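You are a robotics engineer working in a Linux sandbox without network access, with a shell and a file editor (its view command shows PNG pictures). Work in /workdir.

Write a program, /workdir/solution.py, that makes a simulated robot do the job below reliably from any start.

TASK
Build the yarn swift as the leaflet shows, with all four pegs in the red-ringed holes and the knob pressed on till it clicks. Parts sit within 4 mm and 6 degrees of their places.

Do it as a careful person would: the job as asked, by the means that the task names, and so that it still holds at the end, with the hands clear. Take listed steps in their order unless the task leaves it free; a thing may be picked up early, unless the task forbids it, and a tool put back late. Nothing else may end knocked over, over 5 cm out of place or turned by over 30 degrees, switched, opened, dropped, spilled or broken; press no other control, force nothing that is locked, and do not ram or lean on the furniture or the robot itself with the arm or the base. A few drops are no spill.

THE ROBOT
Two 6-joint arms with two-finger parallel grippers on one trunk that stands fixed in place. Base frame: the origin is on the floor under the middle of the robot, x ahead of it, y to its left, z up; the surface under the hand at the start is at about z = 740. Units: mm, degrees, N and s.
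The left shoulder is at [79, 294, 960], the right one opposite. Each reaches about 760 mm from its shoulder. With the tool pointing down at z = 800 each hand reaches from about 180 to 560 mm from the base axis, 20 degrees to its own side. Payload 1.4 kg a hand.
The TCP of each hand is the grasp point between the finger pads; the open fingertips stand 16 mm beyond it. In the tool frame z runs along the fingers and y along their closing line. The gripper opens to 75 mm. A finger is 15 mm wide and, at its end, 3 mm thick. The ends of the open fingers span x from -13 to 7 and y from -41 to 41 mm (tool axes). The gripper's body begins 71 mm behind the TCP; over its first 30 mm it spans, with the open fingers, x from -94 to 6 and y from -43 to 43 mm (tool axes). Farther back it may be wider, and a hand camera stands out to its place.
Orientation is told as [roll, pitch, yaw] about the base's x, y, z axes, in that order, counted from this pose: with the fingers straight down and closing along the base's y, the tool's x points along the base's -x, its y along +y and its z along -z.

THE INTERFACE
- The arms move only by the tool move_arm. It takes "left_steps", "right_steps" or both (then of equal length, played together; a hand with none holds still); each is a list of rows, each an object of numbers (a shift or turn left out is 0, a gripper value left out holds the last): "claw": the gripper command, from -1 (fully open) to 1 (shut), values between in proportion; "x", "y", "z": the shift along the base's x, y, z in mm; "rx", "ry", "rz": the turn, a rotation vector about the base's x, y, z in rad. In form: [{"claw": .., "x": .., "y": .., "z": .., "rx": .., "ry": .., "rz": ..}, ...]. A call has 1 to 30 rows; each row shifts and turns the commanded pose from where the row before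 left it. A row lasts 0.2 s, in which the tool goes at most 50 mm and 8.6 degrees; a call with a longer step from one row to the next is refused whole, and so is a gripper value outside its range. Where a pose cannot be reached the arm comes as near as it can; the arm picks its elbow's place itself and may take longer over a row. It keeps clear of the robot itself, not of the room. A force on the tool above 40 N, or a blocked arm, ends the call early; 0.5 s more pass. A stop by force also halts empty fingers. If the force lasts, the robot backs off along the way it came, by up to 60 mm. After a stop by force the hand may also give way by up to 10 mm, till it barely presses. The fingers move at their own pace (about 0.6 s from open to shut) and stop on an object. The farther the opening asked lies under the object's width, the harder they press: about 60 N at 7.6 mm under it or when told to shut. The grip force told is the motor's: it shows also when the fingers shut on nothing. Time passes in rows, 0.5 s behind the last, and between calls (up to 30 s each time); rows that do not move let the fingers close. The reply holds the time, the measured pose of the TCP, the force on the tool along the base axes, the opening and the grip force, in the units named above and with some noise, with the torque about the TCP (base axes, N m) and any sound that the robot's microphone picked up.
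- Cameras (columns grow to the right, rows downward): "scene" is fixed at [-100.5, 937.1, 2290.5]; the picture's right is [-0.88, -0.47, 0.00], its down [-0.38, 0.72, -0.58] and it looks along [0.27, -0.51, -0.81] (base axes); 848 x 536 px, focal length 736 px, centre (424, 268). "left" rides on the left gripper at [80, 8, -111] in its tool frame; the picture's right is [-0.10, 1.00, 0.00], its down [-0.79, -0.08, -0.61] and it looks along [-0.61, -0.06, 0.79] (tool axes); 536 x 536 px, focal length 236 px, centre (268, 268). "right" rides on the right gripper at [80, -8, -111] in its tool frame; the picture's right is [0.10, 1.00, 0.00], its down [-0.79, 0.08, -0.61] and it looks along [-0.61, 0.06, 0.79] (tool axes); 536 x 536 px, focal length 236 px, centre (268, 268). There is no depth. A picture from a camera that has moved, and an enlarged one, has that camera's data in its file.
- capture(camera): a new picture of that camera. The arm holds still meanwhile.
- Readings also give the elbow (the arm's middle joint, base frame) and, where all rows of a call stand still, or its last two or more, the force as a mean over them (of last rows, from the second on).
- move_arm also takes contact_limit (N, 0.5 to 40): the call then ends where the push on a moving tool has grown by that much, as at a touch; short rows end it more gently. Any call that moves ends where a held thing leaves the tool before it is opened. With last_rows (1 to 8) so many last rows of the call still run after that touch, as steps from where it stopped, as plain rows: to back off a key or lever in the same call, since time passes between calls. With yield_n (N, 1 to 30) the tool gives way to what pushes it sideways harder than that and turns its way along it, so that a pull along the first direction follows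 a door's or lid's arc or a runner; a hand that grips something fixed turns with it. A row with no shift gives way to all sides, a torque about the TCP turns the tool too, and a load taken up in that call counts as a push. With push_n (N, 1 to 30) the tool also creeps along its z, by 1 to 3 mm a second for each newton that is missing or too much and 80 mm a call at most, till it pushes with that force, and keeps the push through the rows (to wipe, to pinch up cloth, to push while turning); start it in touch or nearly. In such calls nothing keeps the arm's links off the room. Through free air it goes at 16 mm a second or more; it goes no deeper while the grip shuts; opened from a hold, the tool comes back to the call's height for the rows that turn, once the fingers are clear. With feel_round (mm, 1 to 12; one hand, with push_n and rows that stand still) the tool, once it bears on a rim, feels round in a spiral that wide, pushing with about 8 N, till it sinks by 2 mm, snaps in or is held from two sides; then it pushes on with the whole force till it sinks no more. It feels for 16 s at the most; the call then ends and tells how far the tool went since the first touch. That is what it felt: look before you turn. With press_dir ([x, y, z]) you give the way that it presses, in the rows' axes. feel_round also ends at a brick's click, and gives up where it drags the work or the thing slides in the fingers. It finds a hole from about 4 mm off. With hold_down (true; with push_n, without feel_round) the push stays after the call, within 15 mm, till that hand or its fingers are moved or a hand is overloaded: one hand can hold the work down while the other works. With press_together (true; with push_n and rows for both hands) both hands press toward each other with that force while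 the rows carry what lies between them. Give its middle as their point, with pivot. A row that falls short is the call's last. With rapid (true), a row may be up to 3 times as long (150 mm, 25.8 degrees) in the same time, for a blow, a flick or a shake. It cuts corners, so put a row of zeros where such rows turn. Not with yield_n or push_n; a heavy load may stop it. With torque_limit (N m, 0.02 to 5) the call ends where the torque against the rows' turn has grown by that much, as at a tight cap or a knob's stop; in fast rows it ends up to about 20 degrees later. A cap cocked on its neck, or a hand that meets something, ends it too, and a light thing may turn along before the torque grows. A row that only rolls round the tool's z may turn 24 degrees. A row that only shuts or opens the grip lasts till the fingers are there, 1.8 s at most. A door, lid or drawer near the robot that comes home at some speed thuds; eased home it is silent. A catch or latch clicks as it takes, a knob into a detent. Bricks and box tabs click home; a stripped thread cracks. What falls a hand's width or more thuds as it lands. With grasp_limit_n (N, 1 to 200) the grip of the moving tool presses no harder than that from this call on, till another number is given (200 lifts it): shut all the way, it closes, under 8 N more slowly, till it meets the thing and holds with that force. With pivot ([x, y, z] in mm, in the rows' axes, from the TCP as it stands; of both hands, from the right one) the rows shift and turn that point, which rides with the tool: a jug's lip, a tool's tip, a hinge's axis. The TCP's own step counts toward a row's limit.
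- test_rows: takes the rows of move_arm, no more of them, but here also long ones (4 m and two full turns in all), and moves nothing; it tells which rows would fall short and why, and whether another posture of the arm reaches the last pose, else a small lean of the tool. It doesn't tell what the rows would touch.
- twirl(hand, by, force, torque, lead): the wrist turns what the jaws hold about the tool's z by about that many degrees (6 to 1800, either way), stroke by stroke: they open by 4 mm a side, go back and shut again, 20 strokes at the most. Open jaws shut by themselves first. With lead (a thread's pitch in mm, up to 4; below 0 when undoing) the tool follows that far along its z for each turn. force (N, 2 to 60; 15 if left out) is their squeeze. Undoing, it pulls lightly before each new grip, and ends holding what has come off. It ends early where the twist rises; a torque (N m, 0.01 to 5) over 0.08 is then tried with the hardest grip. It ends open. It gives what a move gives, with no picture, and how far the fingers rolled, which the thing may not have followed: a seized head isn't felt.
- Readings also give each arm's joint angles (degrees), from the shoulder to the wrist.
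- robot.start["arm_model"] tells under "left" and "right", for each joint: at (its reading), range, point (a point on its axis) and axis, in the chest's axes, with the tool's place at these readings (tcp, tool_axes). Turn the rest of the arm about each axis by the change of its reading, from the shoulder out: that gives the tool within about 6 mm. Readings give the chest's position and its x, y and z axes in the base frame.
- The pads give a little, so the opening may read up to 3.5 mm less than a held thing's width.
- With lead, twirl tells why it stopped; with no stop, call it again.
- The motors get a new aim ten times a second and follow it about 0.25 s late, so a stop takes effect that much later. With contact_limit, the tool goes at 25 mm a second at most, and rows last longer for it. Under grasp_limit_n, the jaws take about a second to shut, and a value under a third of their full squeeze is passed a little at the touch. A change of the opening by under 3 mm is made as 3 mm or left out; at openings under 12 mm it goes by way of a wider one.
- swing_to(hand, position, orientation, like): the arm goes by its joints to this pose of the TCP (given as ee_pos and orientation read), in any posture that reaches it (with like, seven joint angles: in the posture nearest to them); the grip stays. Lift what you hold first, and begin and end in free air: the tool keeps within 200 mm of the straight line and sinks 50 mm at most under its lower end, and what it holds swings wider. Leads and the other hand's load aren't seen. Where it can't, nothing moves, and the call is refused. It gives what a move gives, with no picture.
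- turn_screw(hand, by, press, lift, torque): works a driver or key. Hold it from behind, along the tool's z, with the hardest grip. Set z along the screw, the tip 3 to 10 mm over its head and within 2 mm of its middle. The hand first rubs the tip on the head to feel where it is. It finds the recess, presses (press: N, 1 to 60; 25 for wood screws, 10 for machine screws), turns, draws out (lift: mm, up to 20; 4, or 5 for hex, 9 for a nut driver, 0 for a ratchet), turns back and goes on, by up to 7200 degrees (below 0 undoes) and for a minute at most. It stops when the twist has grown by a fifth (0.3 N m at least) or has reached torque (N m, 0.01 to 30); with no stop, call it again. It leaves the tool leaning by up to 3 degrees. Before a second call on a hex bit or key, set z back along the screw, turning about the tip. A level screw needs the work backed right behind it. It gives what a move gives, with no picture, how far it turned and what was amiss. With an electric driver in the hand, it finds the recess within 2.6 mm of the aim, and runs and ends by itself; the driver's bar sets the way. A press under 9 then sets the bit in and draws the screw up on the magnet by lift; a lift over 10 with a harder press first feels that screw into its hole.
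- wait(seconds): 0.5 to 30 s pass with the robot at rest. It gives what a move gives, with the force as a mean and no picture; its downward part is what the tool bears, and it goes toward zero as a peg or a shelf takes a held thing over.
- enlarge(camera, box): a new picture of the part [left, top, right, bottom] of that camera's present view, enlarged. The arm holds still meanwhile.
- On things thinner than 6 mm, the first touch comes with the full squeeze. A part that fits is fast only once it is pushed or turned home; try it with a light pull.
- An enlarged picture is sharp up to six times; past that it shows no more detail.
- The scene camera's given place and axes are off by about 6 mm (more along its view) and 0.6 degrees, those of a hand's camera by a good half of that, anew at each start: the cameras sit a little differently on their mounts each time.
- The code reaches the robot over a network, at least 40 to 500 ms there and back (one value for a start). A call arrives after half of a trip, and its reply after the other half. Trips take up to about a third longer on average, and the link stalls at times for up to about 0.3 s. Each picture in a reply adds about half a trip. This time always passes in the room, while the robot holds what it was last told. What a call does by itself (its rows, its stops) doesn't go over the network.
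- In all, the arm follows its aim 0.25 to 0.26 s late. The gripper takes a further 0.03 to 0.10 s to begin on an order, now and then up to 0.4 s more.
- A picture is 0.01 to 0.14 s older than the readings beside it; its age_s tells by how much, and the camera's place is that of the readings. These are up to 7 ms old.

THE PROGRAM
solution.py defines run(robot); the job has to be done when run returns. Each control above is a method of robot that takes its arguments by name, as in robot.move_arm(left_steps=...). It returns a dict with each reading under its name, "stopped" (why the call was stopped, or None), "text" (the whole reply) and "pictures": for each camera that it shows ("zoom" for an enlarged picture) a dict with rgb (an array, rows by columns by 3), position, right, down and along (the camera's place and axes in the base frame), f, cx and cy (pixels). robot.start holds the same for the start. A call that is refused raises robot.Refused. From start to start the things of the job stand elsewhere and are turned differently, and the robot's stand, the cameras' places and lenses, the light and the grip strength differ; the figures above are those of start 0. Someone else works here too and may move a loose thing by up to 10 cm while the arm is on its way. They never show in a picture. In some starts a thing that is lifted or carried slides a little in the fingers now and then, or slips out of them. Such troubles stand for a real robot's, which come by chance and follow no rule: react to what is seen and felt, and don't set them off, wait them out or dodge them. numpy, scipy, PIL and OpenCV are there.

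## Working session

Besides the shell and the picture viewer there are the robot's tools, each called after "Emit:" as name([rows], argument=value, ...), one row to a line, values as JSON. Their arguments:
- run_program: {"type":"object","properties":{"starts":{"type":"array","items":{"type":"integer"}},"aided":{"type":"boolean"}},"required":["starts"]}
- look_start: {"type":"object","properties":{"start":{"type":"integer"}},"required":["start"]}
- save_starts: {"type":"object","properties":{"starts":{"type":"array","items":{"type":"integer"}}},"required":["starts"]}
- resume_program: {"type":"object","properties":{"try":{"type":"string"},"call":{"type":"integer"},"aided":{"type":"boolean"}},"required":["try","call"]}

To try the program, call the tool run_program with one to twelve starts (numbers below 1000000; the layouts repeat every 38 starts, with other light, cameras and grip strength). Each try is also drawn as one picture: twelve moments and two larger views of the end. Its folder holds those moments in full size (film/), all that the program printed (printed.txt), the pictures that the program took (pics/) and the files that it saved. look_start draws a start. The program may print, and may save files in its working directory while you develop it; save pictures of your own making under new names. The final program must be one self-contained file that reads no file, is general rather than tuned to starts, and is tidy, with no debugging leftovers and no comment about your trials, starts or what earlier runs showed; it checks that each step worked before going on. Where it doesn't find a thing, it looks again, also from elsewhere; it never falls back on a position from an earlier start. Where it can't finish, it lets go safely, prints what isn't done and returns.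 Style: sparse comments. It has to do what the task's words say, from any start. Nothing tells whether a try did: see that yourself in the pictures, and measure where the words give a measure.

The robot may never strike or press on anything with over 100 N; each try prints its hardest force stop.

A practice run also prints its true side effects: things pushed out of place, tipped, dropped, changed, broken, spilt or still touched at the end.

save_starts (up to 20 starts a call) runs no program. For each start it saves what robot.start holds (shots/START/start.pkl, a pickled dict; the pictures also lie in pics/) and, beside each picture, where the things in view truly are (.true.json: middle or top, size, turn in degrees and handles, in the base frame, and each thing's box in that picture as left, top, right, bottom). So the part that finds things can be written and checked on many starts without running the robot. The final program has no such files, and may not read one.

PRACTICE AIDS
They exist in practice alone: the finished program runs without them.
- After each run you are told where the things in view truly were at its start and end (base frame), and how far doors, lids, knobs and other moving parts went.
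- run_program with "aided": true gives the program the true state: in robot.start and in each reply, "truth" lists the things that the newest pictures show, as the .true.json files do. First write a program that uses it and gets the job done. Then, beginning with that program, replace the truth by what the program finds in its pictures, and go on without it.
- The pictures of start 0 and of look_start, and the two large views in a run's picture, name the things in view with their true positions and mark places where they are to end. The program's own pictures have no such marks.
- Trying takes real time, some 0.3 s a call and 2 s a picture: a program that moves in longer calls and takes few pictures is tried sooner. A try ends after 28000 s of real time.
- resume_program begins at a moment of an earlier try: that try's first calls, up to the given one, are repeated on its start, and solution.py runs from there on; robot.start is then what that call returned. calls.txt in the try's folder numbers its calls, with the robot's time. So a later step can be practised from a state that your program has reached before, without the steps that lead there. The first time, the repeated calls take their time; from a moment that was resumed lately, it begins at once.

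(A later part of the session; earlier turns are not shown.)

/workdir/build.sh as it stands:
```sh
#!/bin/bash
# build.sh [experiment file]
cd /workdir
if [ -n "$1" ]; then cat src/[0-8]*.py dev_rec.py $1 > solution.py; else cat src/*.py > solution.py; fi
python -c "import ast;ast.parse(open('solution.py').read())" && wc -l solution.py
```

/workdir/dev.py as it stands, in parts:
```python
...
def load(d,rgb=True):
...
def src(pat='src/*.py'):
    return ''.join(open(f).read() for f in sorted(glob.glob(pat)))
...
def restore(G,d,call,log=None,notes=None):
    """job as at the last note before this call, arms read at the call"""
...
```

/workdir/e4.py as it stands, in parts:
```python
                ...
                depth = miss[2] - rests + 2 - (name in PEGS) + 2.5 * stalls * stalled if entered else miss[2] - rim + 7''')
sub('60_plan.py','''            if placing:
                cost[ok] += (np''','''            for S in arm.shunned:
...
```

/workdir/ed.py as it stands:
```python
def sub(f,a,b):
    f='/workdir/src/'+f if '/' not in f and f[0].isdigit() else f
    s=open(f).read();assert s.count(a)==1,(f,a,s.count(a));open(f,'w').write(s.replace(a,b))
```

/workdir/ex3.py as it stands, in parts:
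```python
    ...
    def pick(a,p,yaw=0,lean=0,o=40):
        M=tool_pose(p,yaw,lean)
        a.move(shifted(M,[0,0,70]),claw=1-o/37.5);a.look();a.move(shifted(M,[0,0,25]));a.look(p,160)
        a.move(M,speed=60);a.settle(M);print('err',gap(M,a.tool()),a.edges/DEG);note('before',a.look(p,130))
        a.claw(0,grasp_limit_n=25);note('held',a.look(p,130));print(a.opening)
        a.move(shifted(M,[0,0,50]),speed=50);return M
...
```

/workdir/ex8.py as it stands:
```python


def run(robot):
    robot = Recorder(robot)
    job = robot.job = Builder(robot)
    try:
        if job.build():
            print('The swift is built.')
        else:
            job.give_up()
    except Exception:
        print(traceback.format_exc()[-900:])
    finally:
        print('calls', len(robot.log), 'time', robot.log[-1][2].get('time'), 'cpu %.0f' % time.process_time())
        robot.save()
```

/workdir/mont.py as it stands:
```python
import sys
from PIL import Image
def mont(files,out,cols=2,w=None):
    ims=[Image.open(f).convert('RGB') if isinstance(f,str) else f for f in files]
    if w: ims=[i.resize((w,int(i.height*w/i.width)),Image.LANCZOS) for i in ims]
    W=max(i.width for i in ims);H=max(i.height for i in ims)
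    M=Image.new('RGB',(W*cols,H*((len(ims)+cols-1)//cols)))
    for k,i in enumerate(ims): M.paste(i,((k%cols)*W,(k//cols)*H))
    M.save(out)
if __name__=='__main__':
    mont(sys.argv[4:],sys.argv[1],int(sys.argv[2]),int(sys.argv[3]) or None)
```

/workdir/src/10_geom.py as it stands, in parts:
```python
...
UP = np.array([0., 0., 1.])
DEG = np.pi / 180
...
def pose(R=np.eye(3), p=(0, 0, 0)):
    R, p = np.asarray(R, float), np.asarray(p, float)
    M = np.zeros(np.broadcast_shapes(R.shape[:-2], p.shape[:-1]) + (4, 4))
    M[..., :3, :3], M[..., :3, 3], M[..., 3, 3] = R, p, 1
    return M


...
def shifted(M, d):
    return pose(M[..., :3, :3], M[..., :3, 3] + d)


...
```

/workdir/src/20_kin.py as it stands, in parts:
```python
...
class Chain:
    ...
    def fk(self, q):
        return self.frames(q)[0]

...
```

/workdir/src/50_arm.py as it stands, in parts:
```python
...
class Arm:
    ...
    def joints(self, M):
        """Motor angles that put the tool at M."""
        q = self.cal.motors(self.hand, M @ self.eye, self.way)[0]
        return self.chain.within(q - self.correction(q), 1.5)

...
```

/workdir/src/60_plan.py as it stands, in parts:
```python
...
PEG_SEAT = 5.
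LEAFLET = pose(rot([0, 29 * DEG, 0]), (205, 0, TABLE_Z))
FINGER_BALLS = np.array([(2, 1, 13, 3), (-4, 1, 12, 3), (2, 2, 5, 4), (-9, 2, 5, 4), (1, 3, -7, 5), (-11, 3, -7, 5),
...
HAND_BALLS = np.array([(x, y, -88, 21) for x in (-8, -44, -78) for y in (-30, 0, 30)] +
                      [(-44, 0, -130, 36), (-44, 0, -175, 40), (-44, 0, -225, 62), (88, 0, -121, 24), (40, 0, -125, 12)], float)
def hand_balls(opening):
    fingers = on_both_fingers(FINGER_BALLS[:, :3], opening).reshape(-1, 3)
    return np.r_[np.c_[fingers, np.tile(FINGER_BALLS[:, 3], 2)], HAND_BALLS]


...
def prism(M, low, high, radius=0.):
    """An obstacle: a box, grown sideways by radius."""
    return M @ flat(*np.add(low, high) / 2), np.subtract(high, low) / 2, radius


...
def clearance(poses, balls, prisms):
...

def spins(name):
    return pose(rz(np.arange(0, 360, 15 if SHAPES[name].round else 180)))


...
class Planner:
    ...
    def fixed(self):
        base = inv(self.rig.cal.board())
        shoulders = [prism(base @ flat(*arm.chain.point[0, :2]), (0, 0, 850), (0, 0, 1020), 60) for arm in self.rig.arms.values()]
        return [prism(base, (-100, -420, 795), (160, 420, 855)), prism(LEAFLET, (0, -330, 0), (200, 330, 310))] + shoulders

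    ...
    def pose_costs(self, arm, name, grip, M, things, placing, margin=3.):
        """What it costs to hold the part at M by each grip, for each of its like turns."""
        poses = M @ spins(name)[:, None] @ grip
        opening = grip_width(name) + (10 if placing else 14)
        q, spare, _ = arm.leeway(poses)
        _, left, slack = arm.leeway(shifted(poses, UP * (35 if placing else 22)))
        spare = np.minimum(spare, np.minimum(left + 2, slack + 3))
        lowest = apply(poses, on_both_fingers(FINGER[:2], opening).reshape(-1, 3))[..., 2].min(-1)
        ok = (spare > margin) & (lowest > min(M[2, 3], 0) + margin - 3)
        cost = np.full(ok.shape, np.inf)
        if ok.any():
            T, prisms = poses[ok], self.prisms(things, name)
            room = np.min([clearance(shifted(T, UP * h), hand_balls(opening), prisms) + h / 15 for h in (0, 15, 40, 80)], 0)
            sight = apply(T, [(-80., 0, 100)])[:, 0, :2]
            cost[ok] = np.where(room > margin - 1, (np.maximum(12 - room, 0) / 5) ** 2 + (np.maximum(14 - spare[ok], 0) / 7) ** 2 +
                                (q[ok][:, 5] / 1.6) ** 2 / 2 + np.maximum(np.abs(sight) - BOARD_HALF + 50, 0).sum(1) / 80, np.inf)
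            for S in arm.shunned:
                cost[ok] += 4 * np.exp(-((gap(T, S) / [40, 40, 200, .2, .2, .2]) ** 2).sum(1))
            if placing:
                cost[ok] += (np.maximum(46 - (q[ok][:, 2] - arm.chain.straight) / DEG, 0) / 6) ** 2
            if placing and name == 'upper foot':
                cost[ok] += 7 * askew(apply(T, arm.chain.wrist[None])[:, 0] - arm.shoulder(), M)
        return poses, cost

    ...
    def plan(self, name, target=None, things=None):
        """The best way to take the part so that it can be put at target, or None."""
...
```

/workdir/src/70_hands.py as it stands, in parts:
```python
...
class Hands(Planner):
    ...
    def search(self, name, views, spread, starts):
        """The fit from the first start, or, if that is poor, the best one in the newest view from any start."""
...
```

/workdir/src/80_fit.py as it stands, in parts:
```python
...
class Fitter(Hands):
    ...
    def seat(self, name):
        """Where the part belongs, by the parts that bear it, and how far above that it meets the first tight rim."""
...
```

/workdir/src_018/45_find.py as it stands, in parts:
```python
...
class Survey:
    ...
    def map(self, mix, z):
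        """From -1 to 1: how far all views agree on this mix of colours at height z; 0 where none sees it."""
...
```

```bash
cd /workdir && python - <<'E'
import json,glob,re,pickle
import numpy as np
out=[]
for s in range(26):
    T={}
    for f in glob.glob(f'shots/{s}/pics/000_*.true.json'):
        t=json.load(open(f));t=t if isinstance(t,list) else t.get('things',t)
        for x in t: T[x['name'],tuple(x['centre'])]=x
    b=[x for x in T.values() if 'board' in x['name']][0]['centre']
    m=sorted((x['centre'][0],x['name'],x['centre'][1],x['yaw']) for x in T.values() if 'board' not in x['name'])[:2]
    out.append((m[0][0],s,b[0],m))
for o in sorted(out)[:12]: print(o)
E
cat src/80_fit.py
```

```text
THREADED = ('riser', 'ring') + ARMS
SHOULDER, STUB_TOP = 78., 89.
ARM_PLAY = np.array([1, 1, .3, 1.5, 1.5, 2])
KNOB_RESTS = 3.


class Aim:
    """How a held part is to pass its rims when the shoulder alone lets it down, which is the arm's most exact motion."""

    def __init__(self, arm, goal, rim):
        self.goal, self.R, self.round = goal, goal[:3, :3], SHAPES[arm.holds].round
        J = arm.lever(goal[:3, 3])[:, 1]
        self.axis, self.pivot = J[3:], goal[:3, 3] + np.cross(J[3:], J[:3])
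        self.top = self.last = goal[2, 3] + rim
        self.points, self.heights = np.zeros((2, 3)), [self.top] * 2
        if arm.holds == 'upper foot':
            # The notches meet one way at full height and the other way at half height. The foot is tilted so that
            # the walls which the shoulder's arc moves towards the lower foot enter first and guide the rest.
            drift = -J[:3] @ self.R[:, :2] / J[2]
            second = np.abs(drift).argmax()
            self.last -= rim / 2
            self.points[1 - second, second] = (19, -19)[second] * np.sign(drift[second])
            self.points[second, 2] = rim / 2 * second
            self.heights = self.top - rim / 2 * np.array([1 - second, 0])
            dip = np.clip(drift / .15, -1, 1) * np.where(np.arange(2) == second, 3.8, 2.5) * DEG
            # The guiding wall turns the lower foot as it pushes it, which a twist allows for.
            self.second, self.twist = second, .3 * np.clip(drift / .06, -1, 1).prod()
            self.R = rz(self.twist * (1 + 10 * np.abs(drift).min())) @ self.R @ rot([-dip[1], -dip[0], 0])

    def turned_to(self, M, z):
        for _ in range(3):
            angle = (z - M[2, 3]) / np.cross(self.axis, M[:3, 3] - self.pivot)[2]
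            M = nudged(M, np.r_[0, 0, 0, self.axis * angle], self.pivot)
        return M

    def error(self, M):
        """The shift and turn that a part at M lacks."""
        shift = 0
        for axis, point, z in zip(self.goal[:3, :2].T, self.points, self.heights):
            at_rim = self.turned_to(M @ flat(*point), z)[:3, 3]
            shift = shift + axis * (axis @ (self.goal[:3, 3] - at_rim))
        return np.r_[shift[:2], 0 if self.round else wrap(yaw_of(self.R) - yaw_of(self.turned_to(M, self.last)), 180) * DEG]

    def lesson(self, M):
        """What the aim of a foot that has stopped at M lacked for that rim: along x and y of its place, and in yaw."""
        shift = self.error(M)[:2] @ self.goal[:2, :2]
        if M[2, 3] > self.last + 7:
            return np.r_[shift * (np.arange(2) != self.second), 0]
        return np.r_[shift * (np.arange(2) == self.second), self.twist - wrap(yaw_of(M) - yaw_of(self.goal), 180)]

    def hover(self):
        M = pose(self.R, (*self.goal[:2, 3], self.last))
        return self.turned_to(shifted(M, self.error(M) * [1, 1, 0]), self.top + 5.5)


class Fitter(Hands):
    """Puts parts on the swift."""

    def update_stand(self, views):
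        """Measures the feet, and moves along what is built on them."""
        name = FEET[FEET[1] in self.done]
        before = levelled(self.things[name], 0)
        found = self.search(name, views, LEVEL, around(name, before))
        dbg('stand', views[-1], found, moved=gap(found.M, before) * [1, 1, 1, 57, 57, 57])
        if found.support >= FAIR and found.count >= 40:
            self.move_along(self.done, levelled(found.M, 0) @ inv(before))
        elif found.count >= 100 or ARMS[0] not in self.done:
            raise Lost(name)

    def move_along(self, names, change):
        for name in names:
            self.things[name] = change @ self.things[name]

    def update_spindle(self, views):
        """Measures the spindle, which may lean in its hole."""
        upright = self.seat('spindle')[0]
        leans = np.r_[np.zeros((1, 3)), circle(6) * .9, circle(12) * 1.8] * DEG
        starts = [self.things['spindle']] + [nudged(upright, np.r_[0, 0, 0, lean], apply(upright, UP * 10)) for lean in leans]
        found = max((self.measure('spindle', views, [.3, .3, .1, .4, .4, 1], M, 1.5) for M in starts), key=lambda f: f.support)
        dbg('spindle', views[-1], found, top=apply(inv(upright) @ found.M, UP * 89))
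        if found.support > FAIR and found.count > 25:
            self.things['spindle'] = found.M

    def update_arms(self, name, views, swing=14):
        """Measures an arm, which may have swung round the spindle or dipped, and moves along what it bears."""
        before = self.things[name]
        level = flat(*apply(self.things['spindle'], UP * 67)[:2], SEATS[name][0], yaw_of(before))
        turns = sorted(np.arange(-swing, swing + 1, 1.75), key=abs)
        starts = [level @ pose(rot([0, dip * DEG, turn * DEG])) for turn in turns for dip in (0, -2.5, 2.5)]
        found = self.search(name, views, ARM_PLAY, [pose(before[:3, :3], level[:3, 3])] + starts)
        dbg('arms ' + name, views[-1], found, moved=gap(found.M, before) * [1, 1, 1, 57, 57, 57], z=found.M[2, 3], tilt=tilt_of(found.M))
        if found.support < FAIR + .05:
            raise Lost(name)
        self.move_along([n for n in self.done if n in ARMS + PEGS], found.M @ inv(before))

    def hole(self, name, side):
        return pose(rz(yaw_of(self.things[name])), apply(self.things[name], (side * RED_HOLE, 0, PEG_SEAT)))

    def seat(self, name):
        """Where the part belongs, by the parts that bear it, and how far above that it meets the first tight rim."""
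        t = self.things
        if name == 'upper foot':
            return levelled(t['lower foot'], 0) @ flat(0, 0, 0, 90), 24.
        if name == 'spindle':
            return levelled(t['upper foot'], SEATS[name][0]), 24 - SEATS[name][0]
        if name in PEGS:
            return self.hole(*self.holes[name]), 18 - PEG_SEAT
        z, turn = SEATS[name]
        if name == 'upper arm':
            return levelled(t['lower arm'], z) @ flat(0, 0, 0, 90), 18.
        x, y, rim = apply(t['spindle'], UP * (STUB_TOP if name == 'knob' else SHOULDER))
        return flat(x, y, z, yaw_of(t['lower foot']) + turn), rim - z

    def update_support(self, name, views, afresh=False):
        if name in PEGS:
            self.update_arms(self.holes[name][0], views)
            return
        self.update_stand(views)
        if afresh and 'spindle' in self.done:
            self.update_spindle(views)
        if name == 'upper arm':
            self.update_arms('lower arm', views)

    def hover(self, arm, aim):
        """Brings the part to a little above the rim, near its place; tells whether it was there already."""
        for attempt in range(5):
            M, goal = arm.held(), aim.hover()
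            miss = norm(aim.error(M)[:2])
            tilt = norm(gap(aim.turned_to(M, goal[2, 3]), goal)[3:5]) / DEG
            dbg('hover', None, error=aim.error(M) * [1, 1, 57], height=M[2, 3] - aim.top, tilt=tilt)
            if 2.5 < M[2, 3] - aim.top < 9.5 and miss < 4 and tilt < 1.4:
                break
            if M[2, 3] < aim.top + 1 and attempt:
                goal = aim.turned_to(goal, goal[2, 3] + 2 * attempt)
            change = arm.joints(goal @ inv(arm.grip)) - arm.q
            arm.slide(change, np.abs(change) * np.maximum(norm(arm.lever(M[:3, 3])[:3], axis=0), 170) > 1.3)
        return attempt == 0

    def trim(self, arm, aim, within):
        """Works the wrist's joints till the part is aimed."""
        free = 2 if aim.round else 3
        for _ in range(7):
            M = arm.held()
            error, J = aim.error(M), arm.lever(M[:3, 3])
            A = np.r_[J[:2] - np.outer(J[:2, 1], J[2]) / J[2, 1], J[5:]][:, 3:]
            change = np.zeros(6)
            change[3:3 + free] = np.linalg.solve(A[:free, :free], error[:free])
            effect = np.abs(change[3:] * np.r_[norm(A[:2, :2], axis=0), 50])
            dbg('trim', None, error=error * [1, 1, 57], height=M[2, 3] - aim.top, change=change[3:] / DEG, trail=arm.trail[3:] / DEG)
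            if (effect < within).all() or not 1.5 < M[2, 3] - aim.top < 12:
                return
            arm.nudge(change, np.r_[0, 0, 0, effect > .8 * within])

    def align(self, arm, spin, offset):
        name, views = arm.holds, []
        within = np.array({'upper foot': [.45, .22, .2], 'upper arm': [.4, .3, .4]}.get(name, [.6] * 3 if name in STANDING else [.4] * 3))
        for k in range(6):
            views = views[-1:] + [self.sight(arm)]
            self.update_support(name, views)
            goal, rim = self.seat(name)
            aim = Aim(arm, goal @ spin @ flat(*offset[:2], 0, offset[2]), rim)
            if self.hover(arm, aim):
                error = aim.error(arm.held())
                outward = unit(np.cross(UP, aim.axis))[:2]
                parts = np.abs([error[:2] @ outward, error[:2] @ aim.axis[:2], 50 * error[2]])
                if (parts < within * (1.4 + .15 * k)).all():
                    dbg('aligned', None, parts=parts)
                    break
            self.trim(arm, aim, within)
        return aim

    def sink(self, arm, z, then=None):
        """Moves the part to height z by the shoulder alone, then straight on to a place if one is given."""
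        M = arm.held()
        change = np.eye(6)[1] * (z - M[2, 3]) / arm.lever(M[:3, 3])[2, 1]
        aims = [arm.q + change * s + arm.lead(np.sign(change)) for s in (0, .35, .7, 1, 1, 1)]
        if then is not None:
            onward = arm.joints(shifted(arm.tool(), then - M[:3, 3])) - arm.q - change
            way = np.clip(onward / (.25 * DEG), -1, 1)
            aims += [arm.q + change + onward * s + arm.lead(way) for s in (.3, .65, 1, 1)]
        arm.send(aims)

    def offset_from_seat(self, arm, spin):
        name = arm.holds
        self.update_support(name, [self.sight(arm)])
        goal, rim = self.seat(name)
        miss = gap(arm.held(), goal @ spin)
        dbg('DEPTH ' + name, None, rim=rim, miss=miss * [1, 1, 1, 57, 57, 57], own=miss[:3] @ (goal @ spin)[:3, :2])
        return goal @ spin, miss[:3]

    def rub(self, arm, goal, miss, count):
        """Slides a part that rests on a rim round the spindle towards its place, its free side dipped so that it catches."""
        way, dipped = unit(-miss * [1, 1, 0]), -1
        if arm.holds == 'upper arm' and miss[2] < 10.4:
            along = goal[:3, :2].T @ way
            axis = int(abs(along[1]) > abs(along[0])) ^ (count == 3)
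            way, dipped = goal[:3, axis] * np.sign(along[axis]), (-1, 1)[axis]
        R, point = rot(np.cross(UP, way) * dipped * 2.5 * DEG) @ goal[:3, :3], arm.held()[:3, 3]
        dbg('rub', None, way=way[:2], count=count)
        arm.rub(pose(R, point - UP * (6 + count)) @ inv(arm.grip), point, way, norm(miss[:2]) + 1.5, 1 + .6 * count)

    def lower(self, arm, spin, aim):
        """Works the aimed part down to its seat; tells whether it got there."""
        name, rim = arm.holds, aim.top - aim.goal[2, 3]
        rests = KNOB_RESTS * (name == 'knob')
        if aim.last < aim.top:
            self.sink(arm, aim.top - 5.5)
            if self.offset_from_seat(arm, spin)[1][2] > rim - 2:
                return False
            self.sink(arm, aim.last - 7.5)
        else:
            self.sink(arm, aim.top - 3, np.r_[aim.goal[:2, 3], aim.top - 7])
        goal, miss = self.offset_from_seat(arm, spin)
        before, stalls = aim.last - goal[2, 3] + .5, 0
        while miss[2] > rests + 2 + (name in PEGS):
            entered = miss[2] < rim - 1.5
            stalled = miss[2] > before - 2
            stalls += stalled
            if stalled and (name in THREADED[:3] or name == 'upper arm' and entered) and stalls < 7:
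                self.rub(arm, goal, miss, stalls - 1)
            elif not stalled or entered and stalls < 4 and name != 'upper foot':
                depth = miss[2] - rests + 2 - (name in PEGS) + 2.5 * stalls * stalled if entered else miss[2] - rim + 7
                self.bring(arm, shifted(goal, UP * (miss[2] - depth)), free=False)
            else:
                return False
            before = miss[2]
            goal, miss = self.offset_from_seat(arm, spin)
        return True

    def press(self, arm, spin):
        """Presses the knob harder and harder till it clicks."""
        for force in (10, 14, 18, 22, 26, 30):
            M = arm.held()
            q = arm.joints(pose(self.seat('knob')[0][:3, :3] @ spin[:3, :3], M[:3, 3] - UP * 3) @ inv(arm.grip))
            last = q + arm.lead(np.clip((q - arm.q) / (.25 * DEG), -1, 1)) + arm.strain(M[:3, 3], -UP * force)
            reply = arm.send([arm.aim + (last - arm.aim) * s for s in (.2, .4, .6, .8, 1, 1, 1)])
            self.clicked = any('heard' in line and ('snap' in line or 'click' in line) for line in reply['text'].splitlines())
            dbg('press', None, f=force, clicked=self.clicked, force=reply[arm.hand + '_contact_force'], z=arm.held()[2, 3])
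            if self.clicked or norm(arm.held()[:2, 3] - M[:2, 3]) > 8:
                break
        arm.relax()
        return self.clicked

    def approach(self, arm, spin):
        """Looks at the part and its place from well above, and threads it over the spindle's stub if it goes there."""
        name = arm.holds
        self.update_support(name, [self.sight(arm)], True)
        goal, rim = self.seat(name)
        if name in THREADED[:3]:
            over = shifted(goal @ spin, UP * (rim + STUB_TOP - SHOULDER + 6))
            self.bring(arm, over, 55)
            self.sight(arm)
            arm.settle(over @ inv(arm.grip), 1.3, 3)
        self.bring(arm, Aim(arm, goal @ spin, rim).hover())

    def fit_in(self, name):
        arm = self.holding(name, self.seat(name)[0])
        goal, rim = self.seat(name)
        spin, room = self.facing(arm, goal), 50 if name in THREADED + ('knob',) else 22
        self.make_way(arm)
        self.travel(arm, shifted(goal @ spin, UP * (rim + room)) @ inv(arm.grip))
        offset = np.zeros(3)
        for attempt in range(12):
            dbg('TRIAL ' + name, None)
            arm.rest()
            self.approach(arm, spin)
            scatter = .3 * max(attempt - 1, 0) if name in STANDING + ('knob',) else .35 * (attempt > 2)
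            aim = self.align(arm, spin, offset + rz(attempt * 135.)[:, 0] * scatter)
            if self.lower(arm, spin, aim) and (name != 'knob' or self.press(arm, spin)):
                break
            if name == 'upper foot':
                lacked = Aim(arm, self.seat(name)[0] @ spin, rim).lesson(arm.held())
                offset = np.clip(offset + np.clip(lacked, -1, 1) * [.45, .45, .7], -1, 1)
                dbg('lesson', None, lacked=lacked, offset=offset)
                self.sink(arm, aim.top + 12)
            else:
                self.bring(arm, shifted(self.seat(name)[0] @ spin, UP * (rim + .6 * room)), 45, free=False)
        else:
            raise Failed(f'the {name} does not go in')
        self.let_go(arm)
        self.things[name] = self.seat(name)[0] @ spin
        views = [arm.look(*framing(name, self.things[name]))]
        self.update_support(name, views)
        if not self.at_seat(name, views):
            raise Failed(f'the {name} is not seated')
        self.done.append(name)
        if name in THREADED[:3]:
            self.update_spindle([arm.look(apply(self.things['spindle'], UP * SHOULDER), 150)])

    def at_seat(self, name, views):
        """Measures a part that should be in its place, and tells whether it is."""
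        seat = self.seat(name)[0]
        seat = seat @ flat(0, 0, 0, np.round((yaw_of(self.things[name]) - yaw_of(seat)) / 180) * 180)
        turns = (0, -2, 2, -4, 4, -6, 6) if name in ARMS else (0,)
        starts = [seat @ flat(0, 0, up, turn) for up in (0, 4, 9) for turn in turns]
        found = self.search(name, views, [1, 1, 1.2, 1.5, 1.5, 2], starts)
        miss = gap(found.M, seat)
        dbg('built ' + name, views[-1], found, miss=miss * [1, 1, 1, 57, 57, 57])
        if found.support < FAIR:
            return False
        self.things[name] = found.M
        return norm(miss[:2]) < 3.5 and miss[2] < 3 and tilt_of(found.M) < 6Traceback (most recent call last):
  File "<stdin>", line 9, in <module>
IndexError: list index out of range
```

```bash
cd /workdir && python - <<'E'
import json,glob,re,pickle
import numpy as np
out=[]
for s in range(26):
    T={}
    for f in glob.glob(f'shots/{s}/pics/*.true.json'):
        t=json.load(open(f));t=t if isinstance(t,list) else t.get('things',t)
        for x in t: T[x['name'],tuple(x['centre'])]=x
    if not T: continue
    b=[x for x in T.values() if 'board' in x['name']]
    m=sorted((x['centre'][0],x['name'][:16],x['centre'][1],x['yaw']) for x in T.values() if 'board' not in x['name'])[:2]
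    out.append((m[0][0],s,b[0]['centre'][0] if b else 0,m))
print(len(out))
for o in sorted(out)[:12]: print(o)
E
```

```text
26
(205.0, 23, 381.0, [(205.0, 'lower swift arm', 301.0, -93.0), (231.0, 'upper swift arm', -167.0, 90.0)])
(248.0, 1, 431.0, [(248.0, 'bearing ring', 249.0, 99.0), (287.0, 'upper swift arm', -297.0, 80.0)])
(249.0, 2, 379.0, [(249.0, 'lower swift arm', 197.0, -90.0), (249.0, 'upper swift arm', -279.0, -90.0)])
(250.0, 15, 381.0, [(250.0, 'upper swift arm', -424.0, -78.0), (251.0, 'lower swift arm', 168.0, -90.0)])
(251.0, 10, 381.0, [(251.0, 'lower swift arm', 218.0, -90.0), (251.0, 'upper swift arm', -258.0, -90.0)])
(251.0, 11, 381.0, [(251.0, 'lower swift arm', 218.0, -90.0), (282.0, 'upper swift arm', -363.0, 101.0)])
(252.0, 25, 383.0, [(252.0, 'lower swift arm', 154.0, -89.0), (263.0, 'upper swift arm', -320.0, 75.0)])
(254.0, 24, 384.0, [(254.0, 'lower swift arm', 161.0, -90.0), (258.0, 'upper swift arm', -469.0, 86.0)])
(255.0, 12, 431.0, [(255.0, 'lower swift arm', 334.0, 87.0), (325.0, 'upper swift arm', -272.0, -103.0)])
(260.0, 19, 0, [(260.0, 'lower swift arm', 336.0, -86.0), (362.0, 'swift riser', 207.0, 114.0)])
(293.0, 0, 481.0, [(293.0, 'bearing ring', 317.0, 81.0), (351.0, 'lower swift arm', 268.0, -90.0)])
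(300.0, 6, 432.0, [(300.0, 'lower swift arm', 383.0, -90.0), (317.0, 'upper swift arm', -192.0, -102.0)])
```

```bash
cd /workdir && cat > t73.py <<'E'
from dev import *
G={};exec(src(),G);DEG=G['DEG']
out=pickle.load(open('runs/022_start23/map.pkl','rb'))
plat=[G['prism'](np.eye(4),(-100,-420,795),(160,420,855))]
sh=[G['prism'](G['flat'](60,300),(0,0,850),(0,0,1020),60)]
log,_=load('runs/021_start23');ch=G['Chain'](log[0][2],'left');print(ch.point[0])
sh=[G['prism'](G['flat'](*ch.point[0,:2]),(0,0,850),(0,0,1020),60)]
rows=[]
for claw,yaw,lean,roll,y,z,R,t in out:
    m=re.search(r"short: row 3 \(row 3: the arm would meet the robot's body; short by ([\d.]+) mm and 0.0",t)
    if not m: continue
    x=140+float(m[1]);M=G['pose'](R,(x,y,z));op=37.5*(1-claw)
    B=G['hand_balls'](op)
    cs=np.array([G['clearance'](M[None],B[i:i+1],plat)[0] for i in range(len(B))])
    c2=np.array([G['clearance'](M[None],B[i:i+1],sh)[0] for i in range(len(B))])
    rows.append((claw,yaw,lean,roll,y,z,x,cs[:34].min(),cs[34:46].min(),cs[46:].min(),c2.min()))
rows=np.array(rows)
m=rows[:,7:].min(1)
for r in rows[(m>13)|(m<2)][np.argsort(m[(m>13)|(m<2)])]: print(*r.round().astype(int))
E
python t73.py | paste -sd'|' | cut -c1-4000
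```

```text
[ 60. 300. 919.]|0 0 -12 0 300 762 173 13 18 20 -32|-1 0 0 0 300 780 202 35 31 22 -30|0 0 0 9 300 762 182 20 23 16 -30|0 0 12 9 300 780 210 40 34 17 -28|0 0 12 -9 300 800 243 54 45 2 -27|0 0 0 0 300 762 206 39 33 4 -26|0 0 -12 -17 300 800 218 46 46 34 -24|0 -30 0 -17 300 830 210 18 38 44 -23|0 -30 -12 -9 300 860 188 10 60 60 -22|0 -30 0 -17 300 800 215 12 13 14 -20|0 -30 0 -9 300 860 202 24 60 60 -19|0 -30 0 -9 300 860 202 24 60 60 -19|0 0 -12 0 300 780 186 23 32 38 -19|0 30 0 0 300 890 188 23 60 60 -16|-1 -30 -12 -9 300 830 195 7 45 60 -15|-1 0 0 9 300 890 196 36 60 60 -15|0 0 0 9 300 890 196 36 60 60 -15|-1 30 -12 -17 300 762 213 15 15 -2 -14|-1 0 24 9 300 830 246 60 60 45 -14|-1 -60 12 -17 300 762 253 18 16 -13 2|0 -60 24 17 300 762 211 16 16 -13 56|-1 30 0 -9 300 890 210 34 60 60 -13|0 -60 24 0 150 780 236 22 16 -13 33|-1 -30 12 0 300 830 201 8 44 51 -13|0 30 24 9 300 830 193 6 43 42 -11|-1 -60 24 17 150 762 214 8 19 -10 36|-1 30 0 -17 300 800 228 18 23 14 -10|0 30 0 0 300 800 196 11 22 42 -10|-1 -30 24 -17 150 800 304 60 60 -9 60|0 30 12 0 300 890 207 39 60 60 -9|-1 -60 12 -17 300 830 234 10 32 30 -8|0 0 0 -9 300 762 275 60 60 -8 25|-1 -30 12 -9 300 762 287 60 60 -8 45|-1 0 24 -17 300 800 322 60 60 -8 26|-1 0 12 -17 300 762 312 60 60 -8 38|-1 30 0 0 300 780 199 6 13 22 -7|-1 0 24 -9 300 800 317 60 60 -7 33|-1 0 24 0 300 780 307 60 60 -7 33|0 0 24 0 300 762 307 60 60 -7 35|0 30 24 0 300 860 215 35 60 56 -6|-1 0 0 17 300 800 187 19 45 60 -6|-1 0 12 -17 300 800 312 60 60 -6 32|0 0 24 -9 300 890 278 60 60 60 -6|0 0 24 -9 300 890 278 60 60 60 -6|-1 -30 0 0 300 762 201 8 12 4 -6|-1 -30 0 0 300 800 201 10 26 42 -6|0 0 -12 -9 300 860 220 54 60 60 -6|-1 -30 12 0 300 780 212 8 10 1 -5|0 0 24 17 300 860 242 60 60 60 -4|0 -90 -12 -17 300 890 186 14 60 60 -4|0 -30 0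 9 300 780 184 6 12 32 -3|-1 90 12 -17 300 830 238 10 34 60 -3|-1 30 24 -17 300 830 305 60 60 -3 18|-1 30 12 9 300 860 199 14 60 60 -3|0 30 0 9 300 860 185 6 60 60 -2|0 -90 12 -17 150 762 238 10 -2 25 60|-1 0 24 9 300 860 259 60 60 60 -1|-1 30 12 -17 300 762 305 60 60 0 53|0 -90 -12 -9 300 762 224 7 0 36 37|-1 -30 12 9 300 800 203 12 27 35 0|0 90 0 -9 300 762 225 7 1 29 15|0 -90 0 -9 150 762 225 7 1 29 60|0 90 0 -9 300 762 225 7 1 29 15|0 -60 -12 -17 300 762 219 8 1 5 20|0 120 0 -9 300 762 260 8 1 60 26|0 60 12 0 150 762 240 33 28 1 60|0 60 12 0 300 762 240 33 28 1 56|0 -90 0 -9 300 780 225 7 2 40 15|-1 -120 -12 17 300 890 196 29 60 60 13|-1 -120 0 17 300 762 244 14 28 60 60|-1 -120 0 17 300 762 244 14 28 60 60|0 120 0 9 300 800 231 14 26 60 51|0 -120 0 17 300 780 231 14 24 60 60|-1 -60 24 17 300 890 180 29 60 60 14|-1 120 0 17 300 780 241 14 32 60 60|-1 -120 0 17 300 780 241 14 32 60 60|0 -120 0 0 150 800 254 15 23 60 60
```

```bash
cd /workdir && python - <<'E'
from ed import sub
sub('60_plan.py',"""LEAFLET = pose(""","""PLATFORM = (-100, -420, 795), (160, 420, 855)
LEAFLET = pose(""")
sub('60_plan.py',"prism(base, (-100, -420, 795), (160, 420, 855))","prism(base, *PLATFORM)")
sub('60_plan.py',"""            for S in arm.shunned:""","""            cost[ok] += (np.maximum(19 - berth(arm, T, opening), 0) / 3) ** 2
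            for S in arm.shunned:""")
sub('60_plan.py',"""def spins(name):""",'''def berth(arm, poses, opening):
    """How far the robot, going by its own readings, takes the fingers to pass its platform on their way down to the poses."""
    read, fingers = arm.chain.fk(arm.joints(poses)), hand_balls(opening)[:-len(HAND_BALLS)]
    return np.min([clearance(shifted(read, UP * h), fingers, [prism(np.eye(4), *PLATFORM)]) for h in (0, 35, 70)], 0)


def spins(name):''')
E
cat > t74.py <<'E'
from dev import *
G={'dbg':lambda *a,**k:None};exec(src(),G);DEG=G['DEG']
for d,c in (('021_start23',203),):
    j=restore(G,d,c)
    t=time.time();p=j.plan('lower arm',j.seat('lower arm')[0]);print(time.time()-t,p.arm.hand,p.cost,p.roll,G['berth'](p.arm,p.pick[None],46+abs(p.roll)/3),p.arm.chain.fk(p.arm.joints(p.pick))[:3,3])
E
python t74.py
```

```text
0.16416096687316895 left 7.163970378115483 17 [18.] [213.41 335.2  768.44]
```

```bash
cd /workdir && ./build.sh ex8.py
```

```text
2134 solution.py
```

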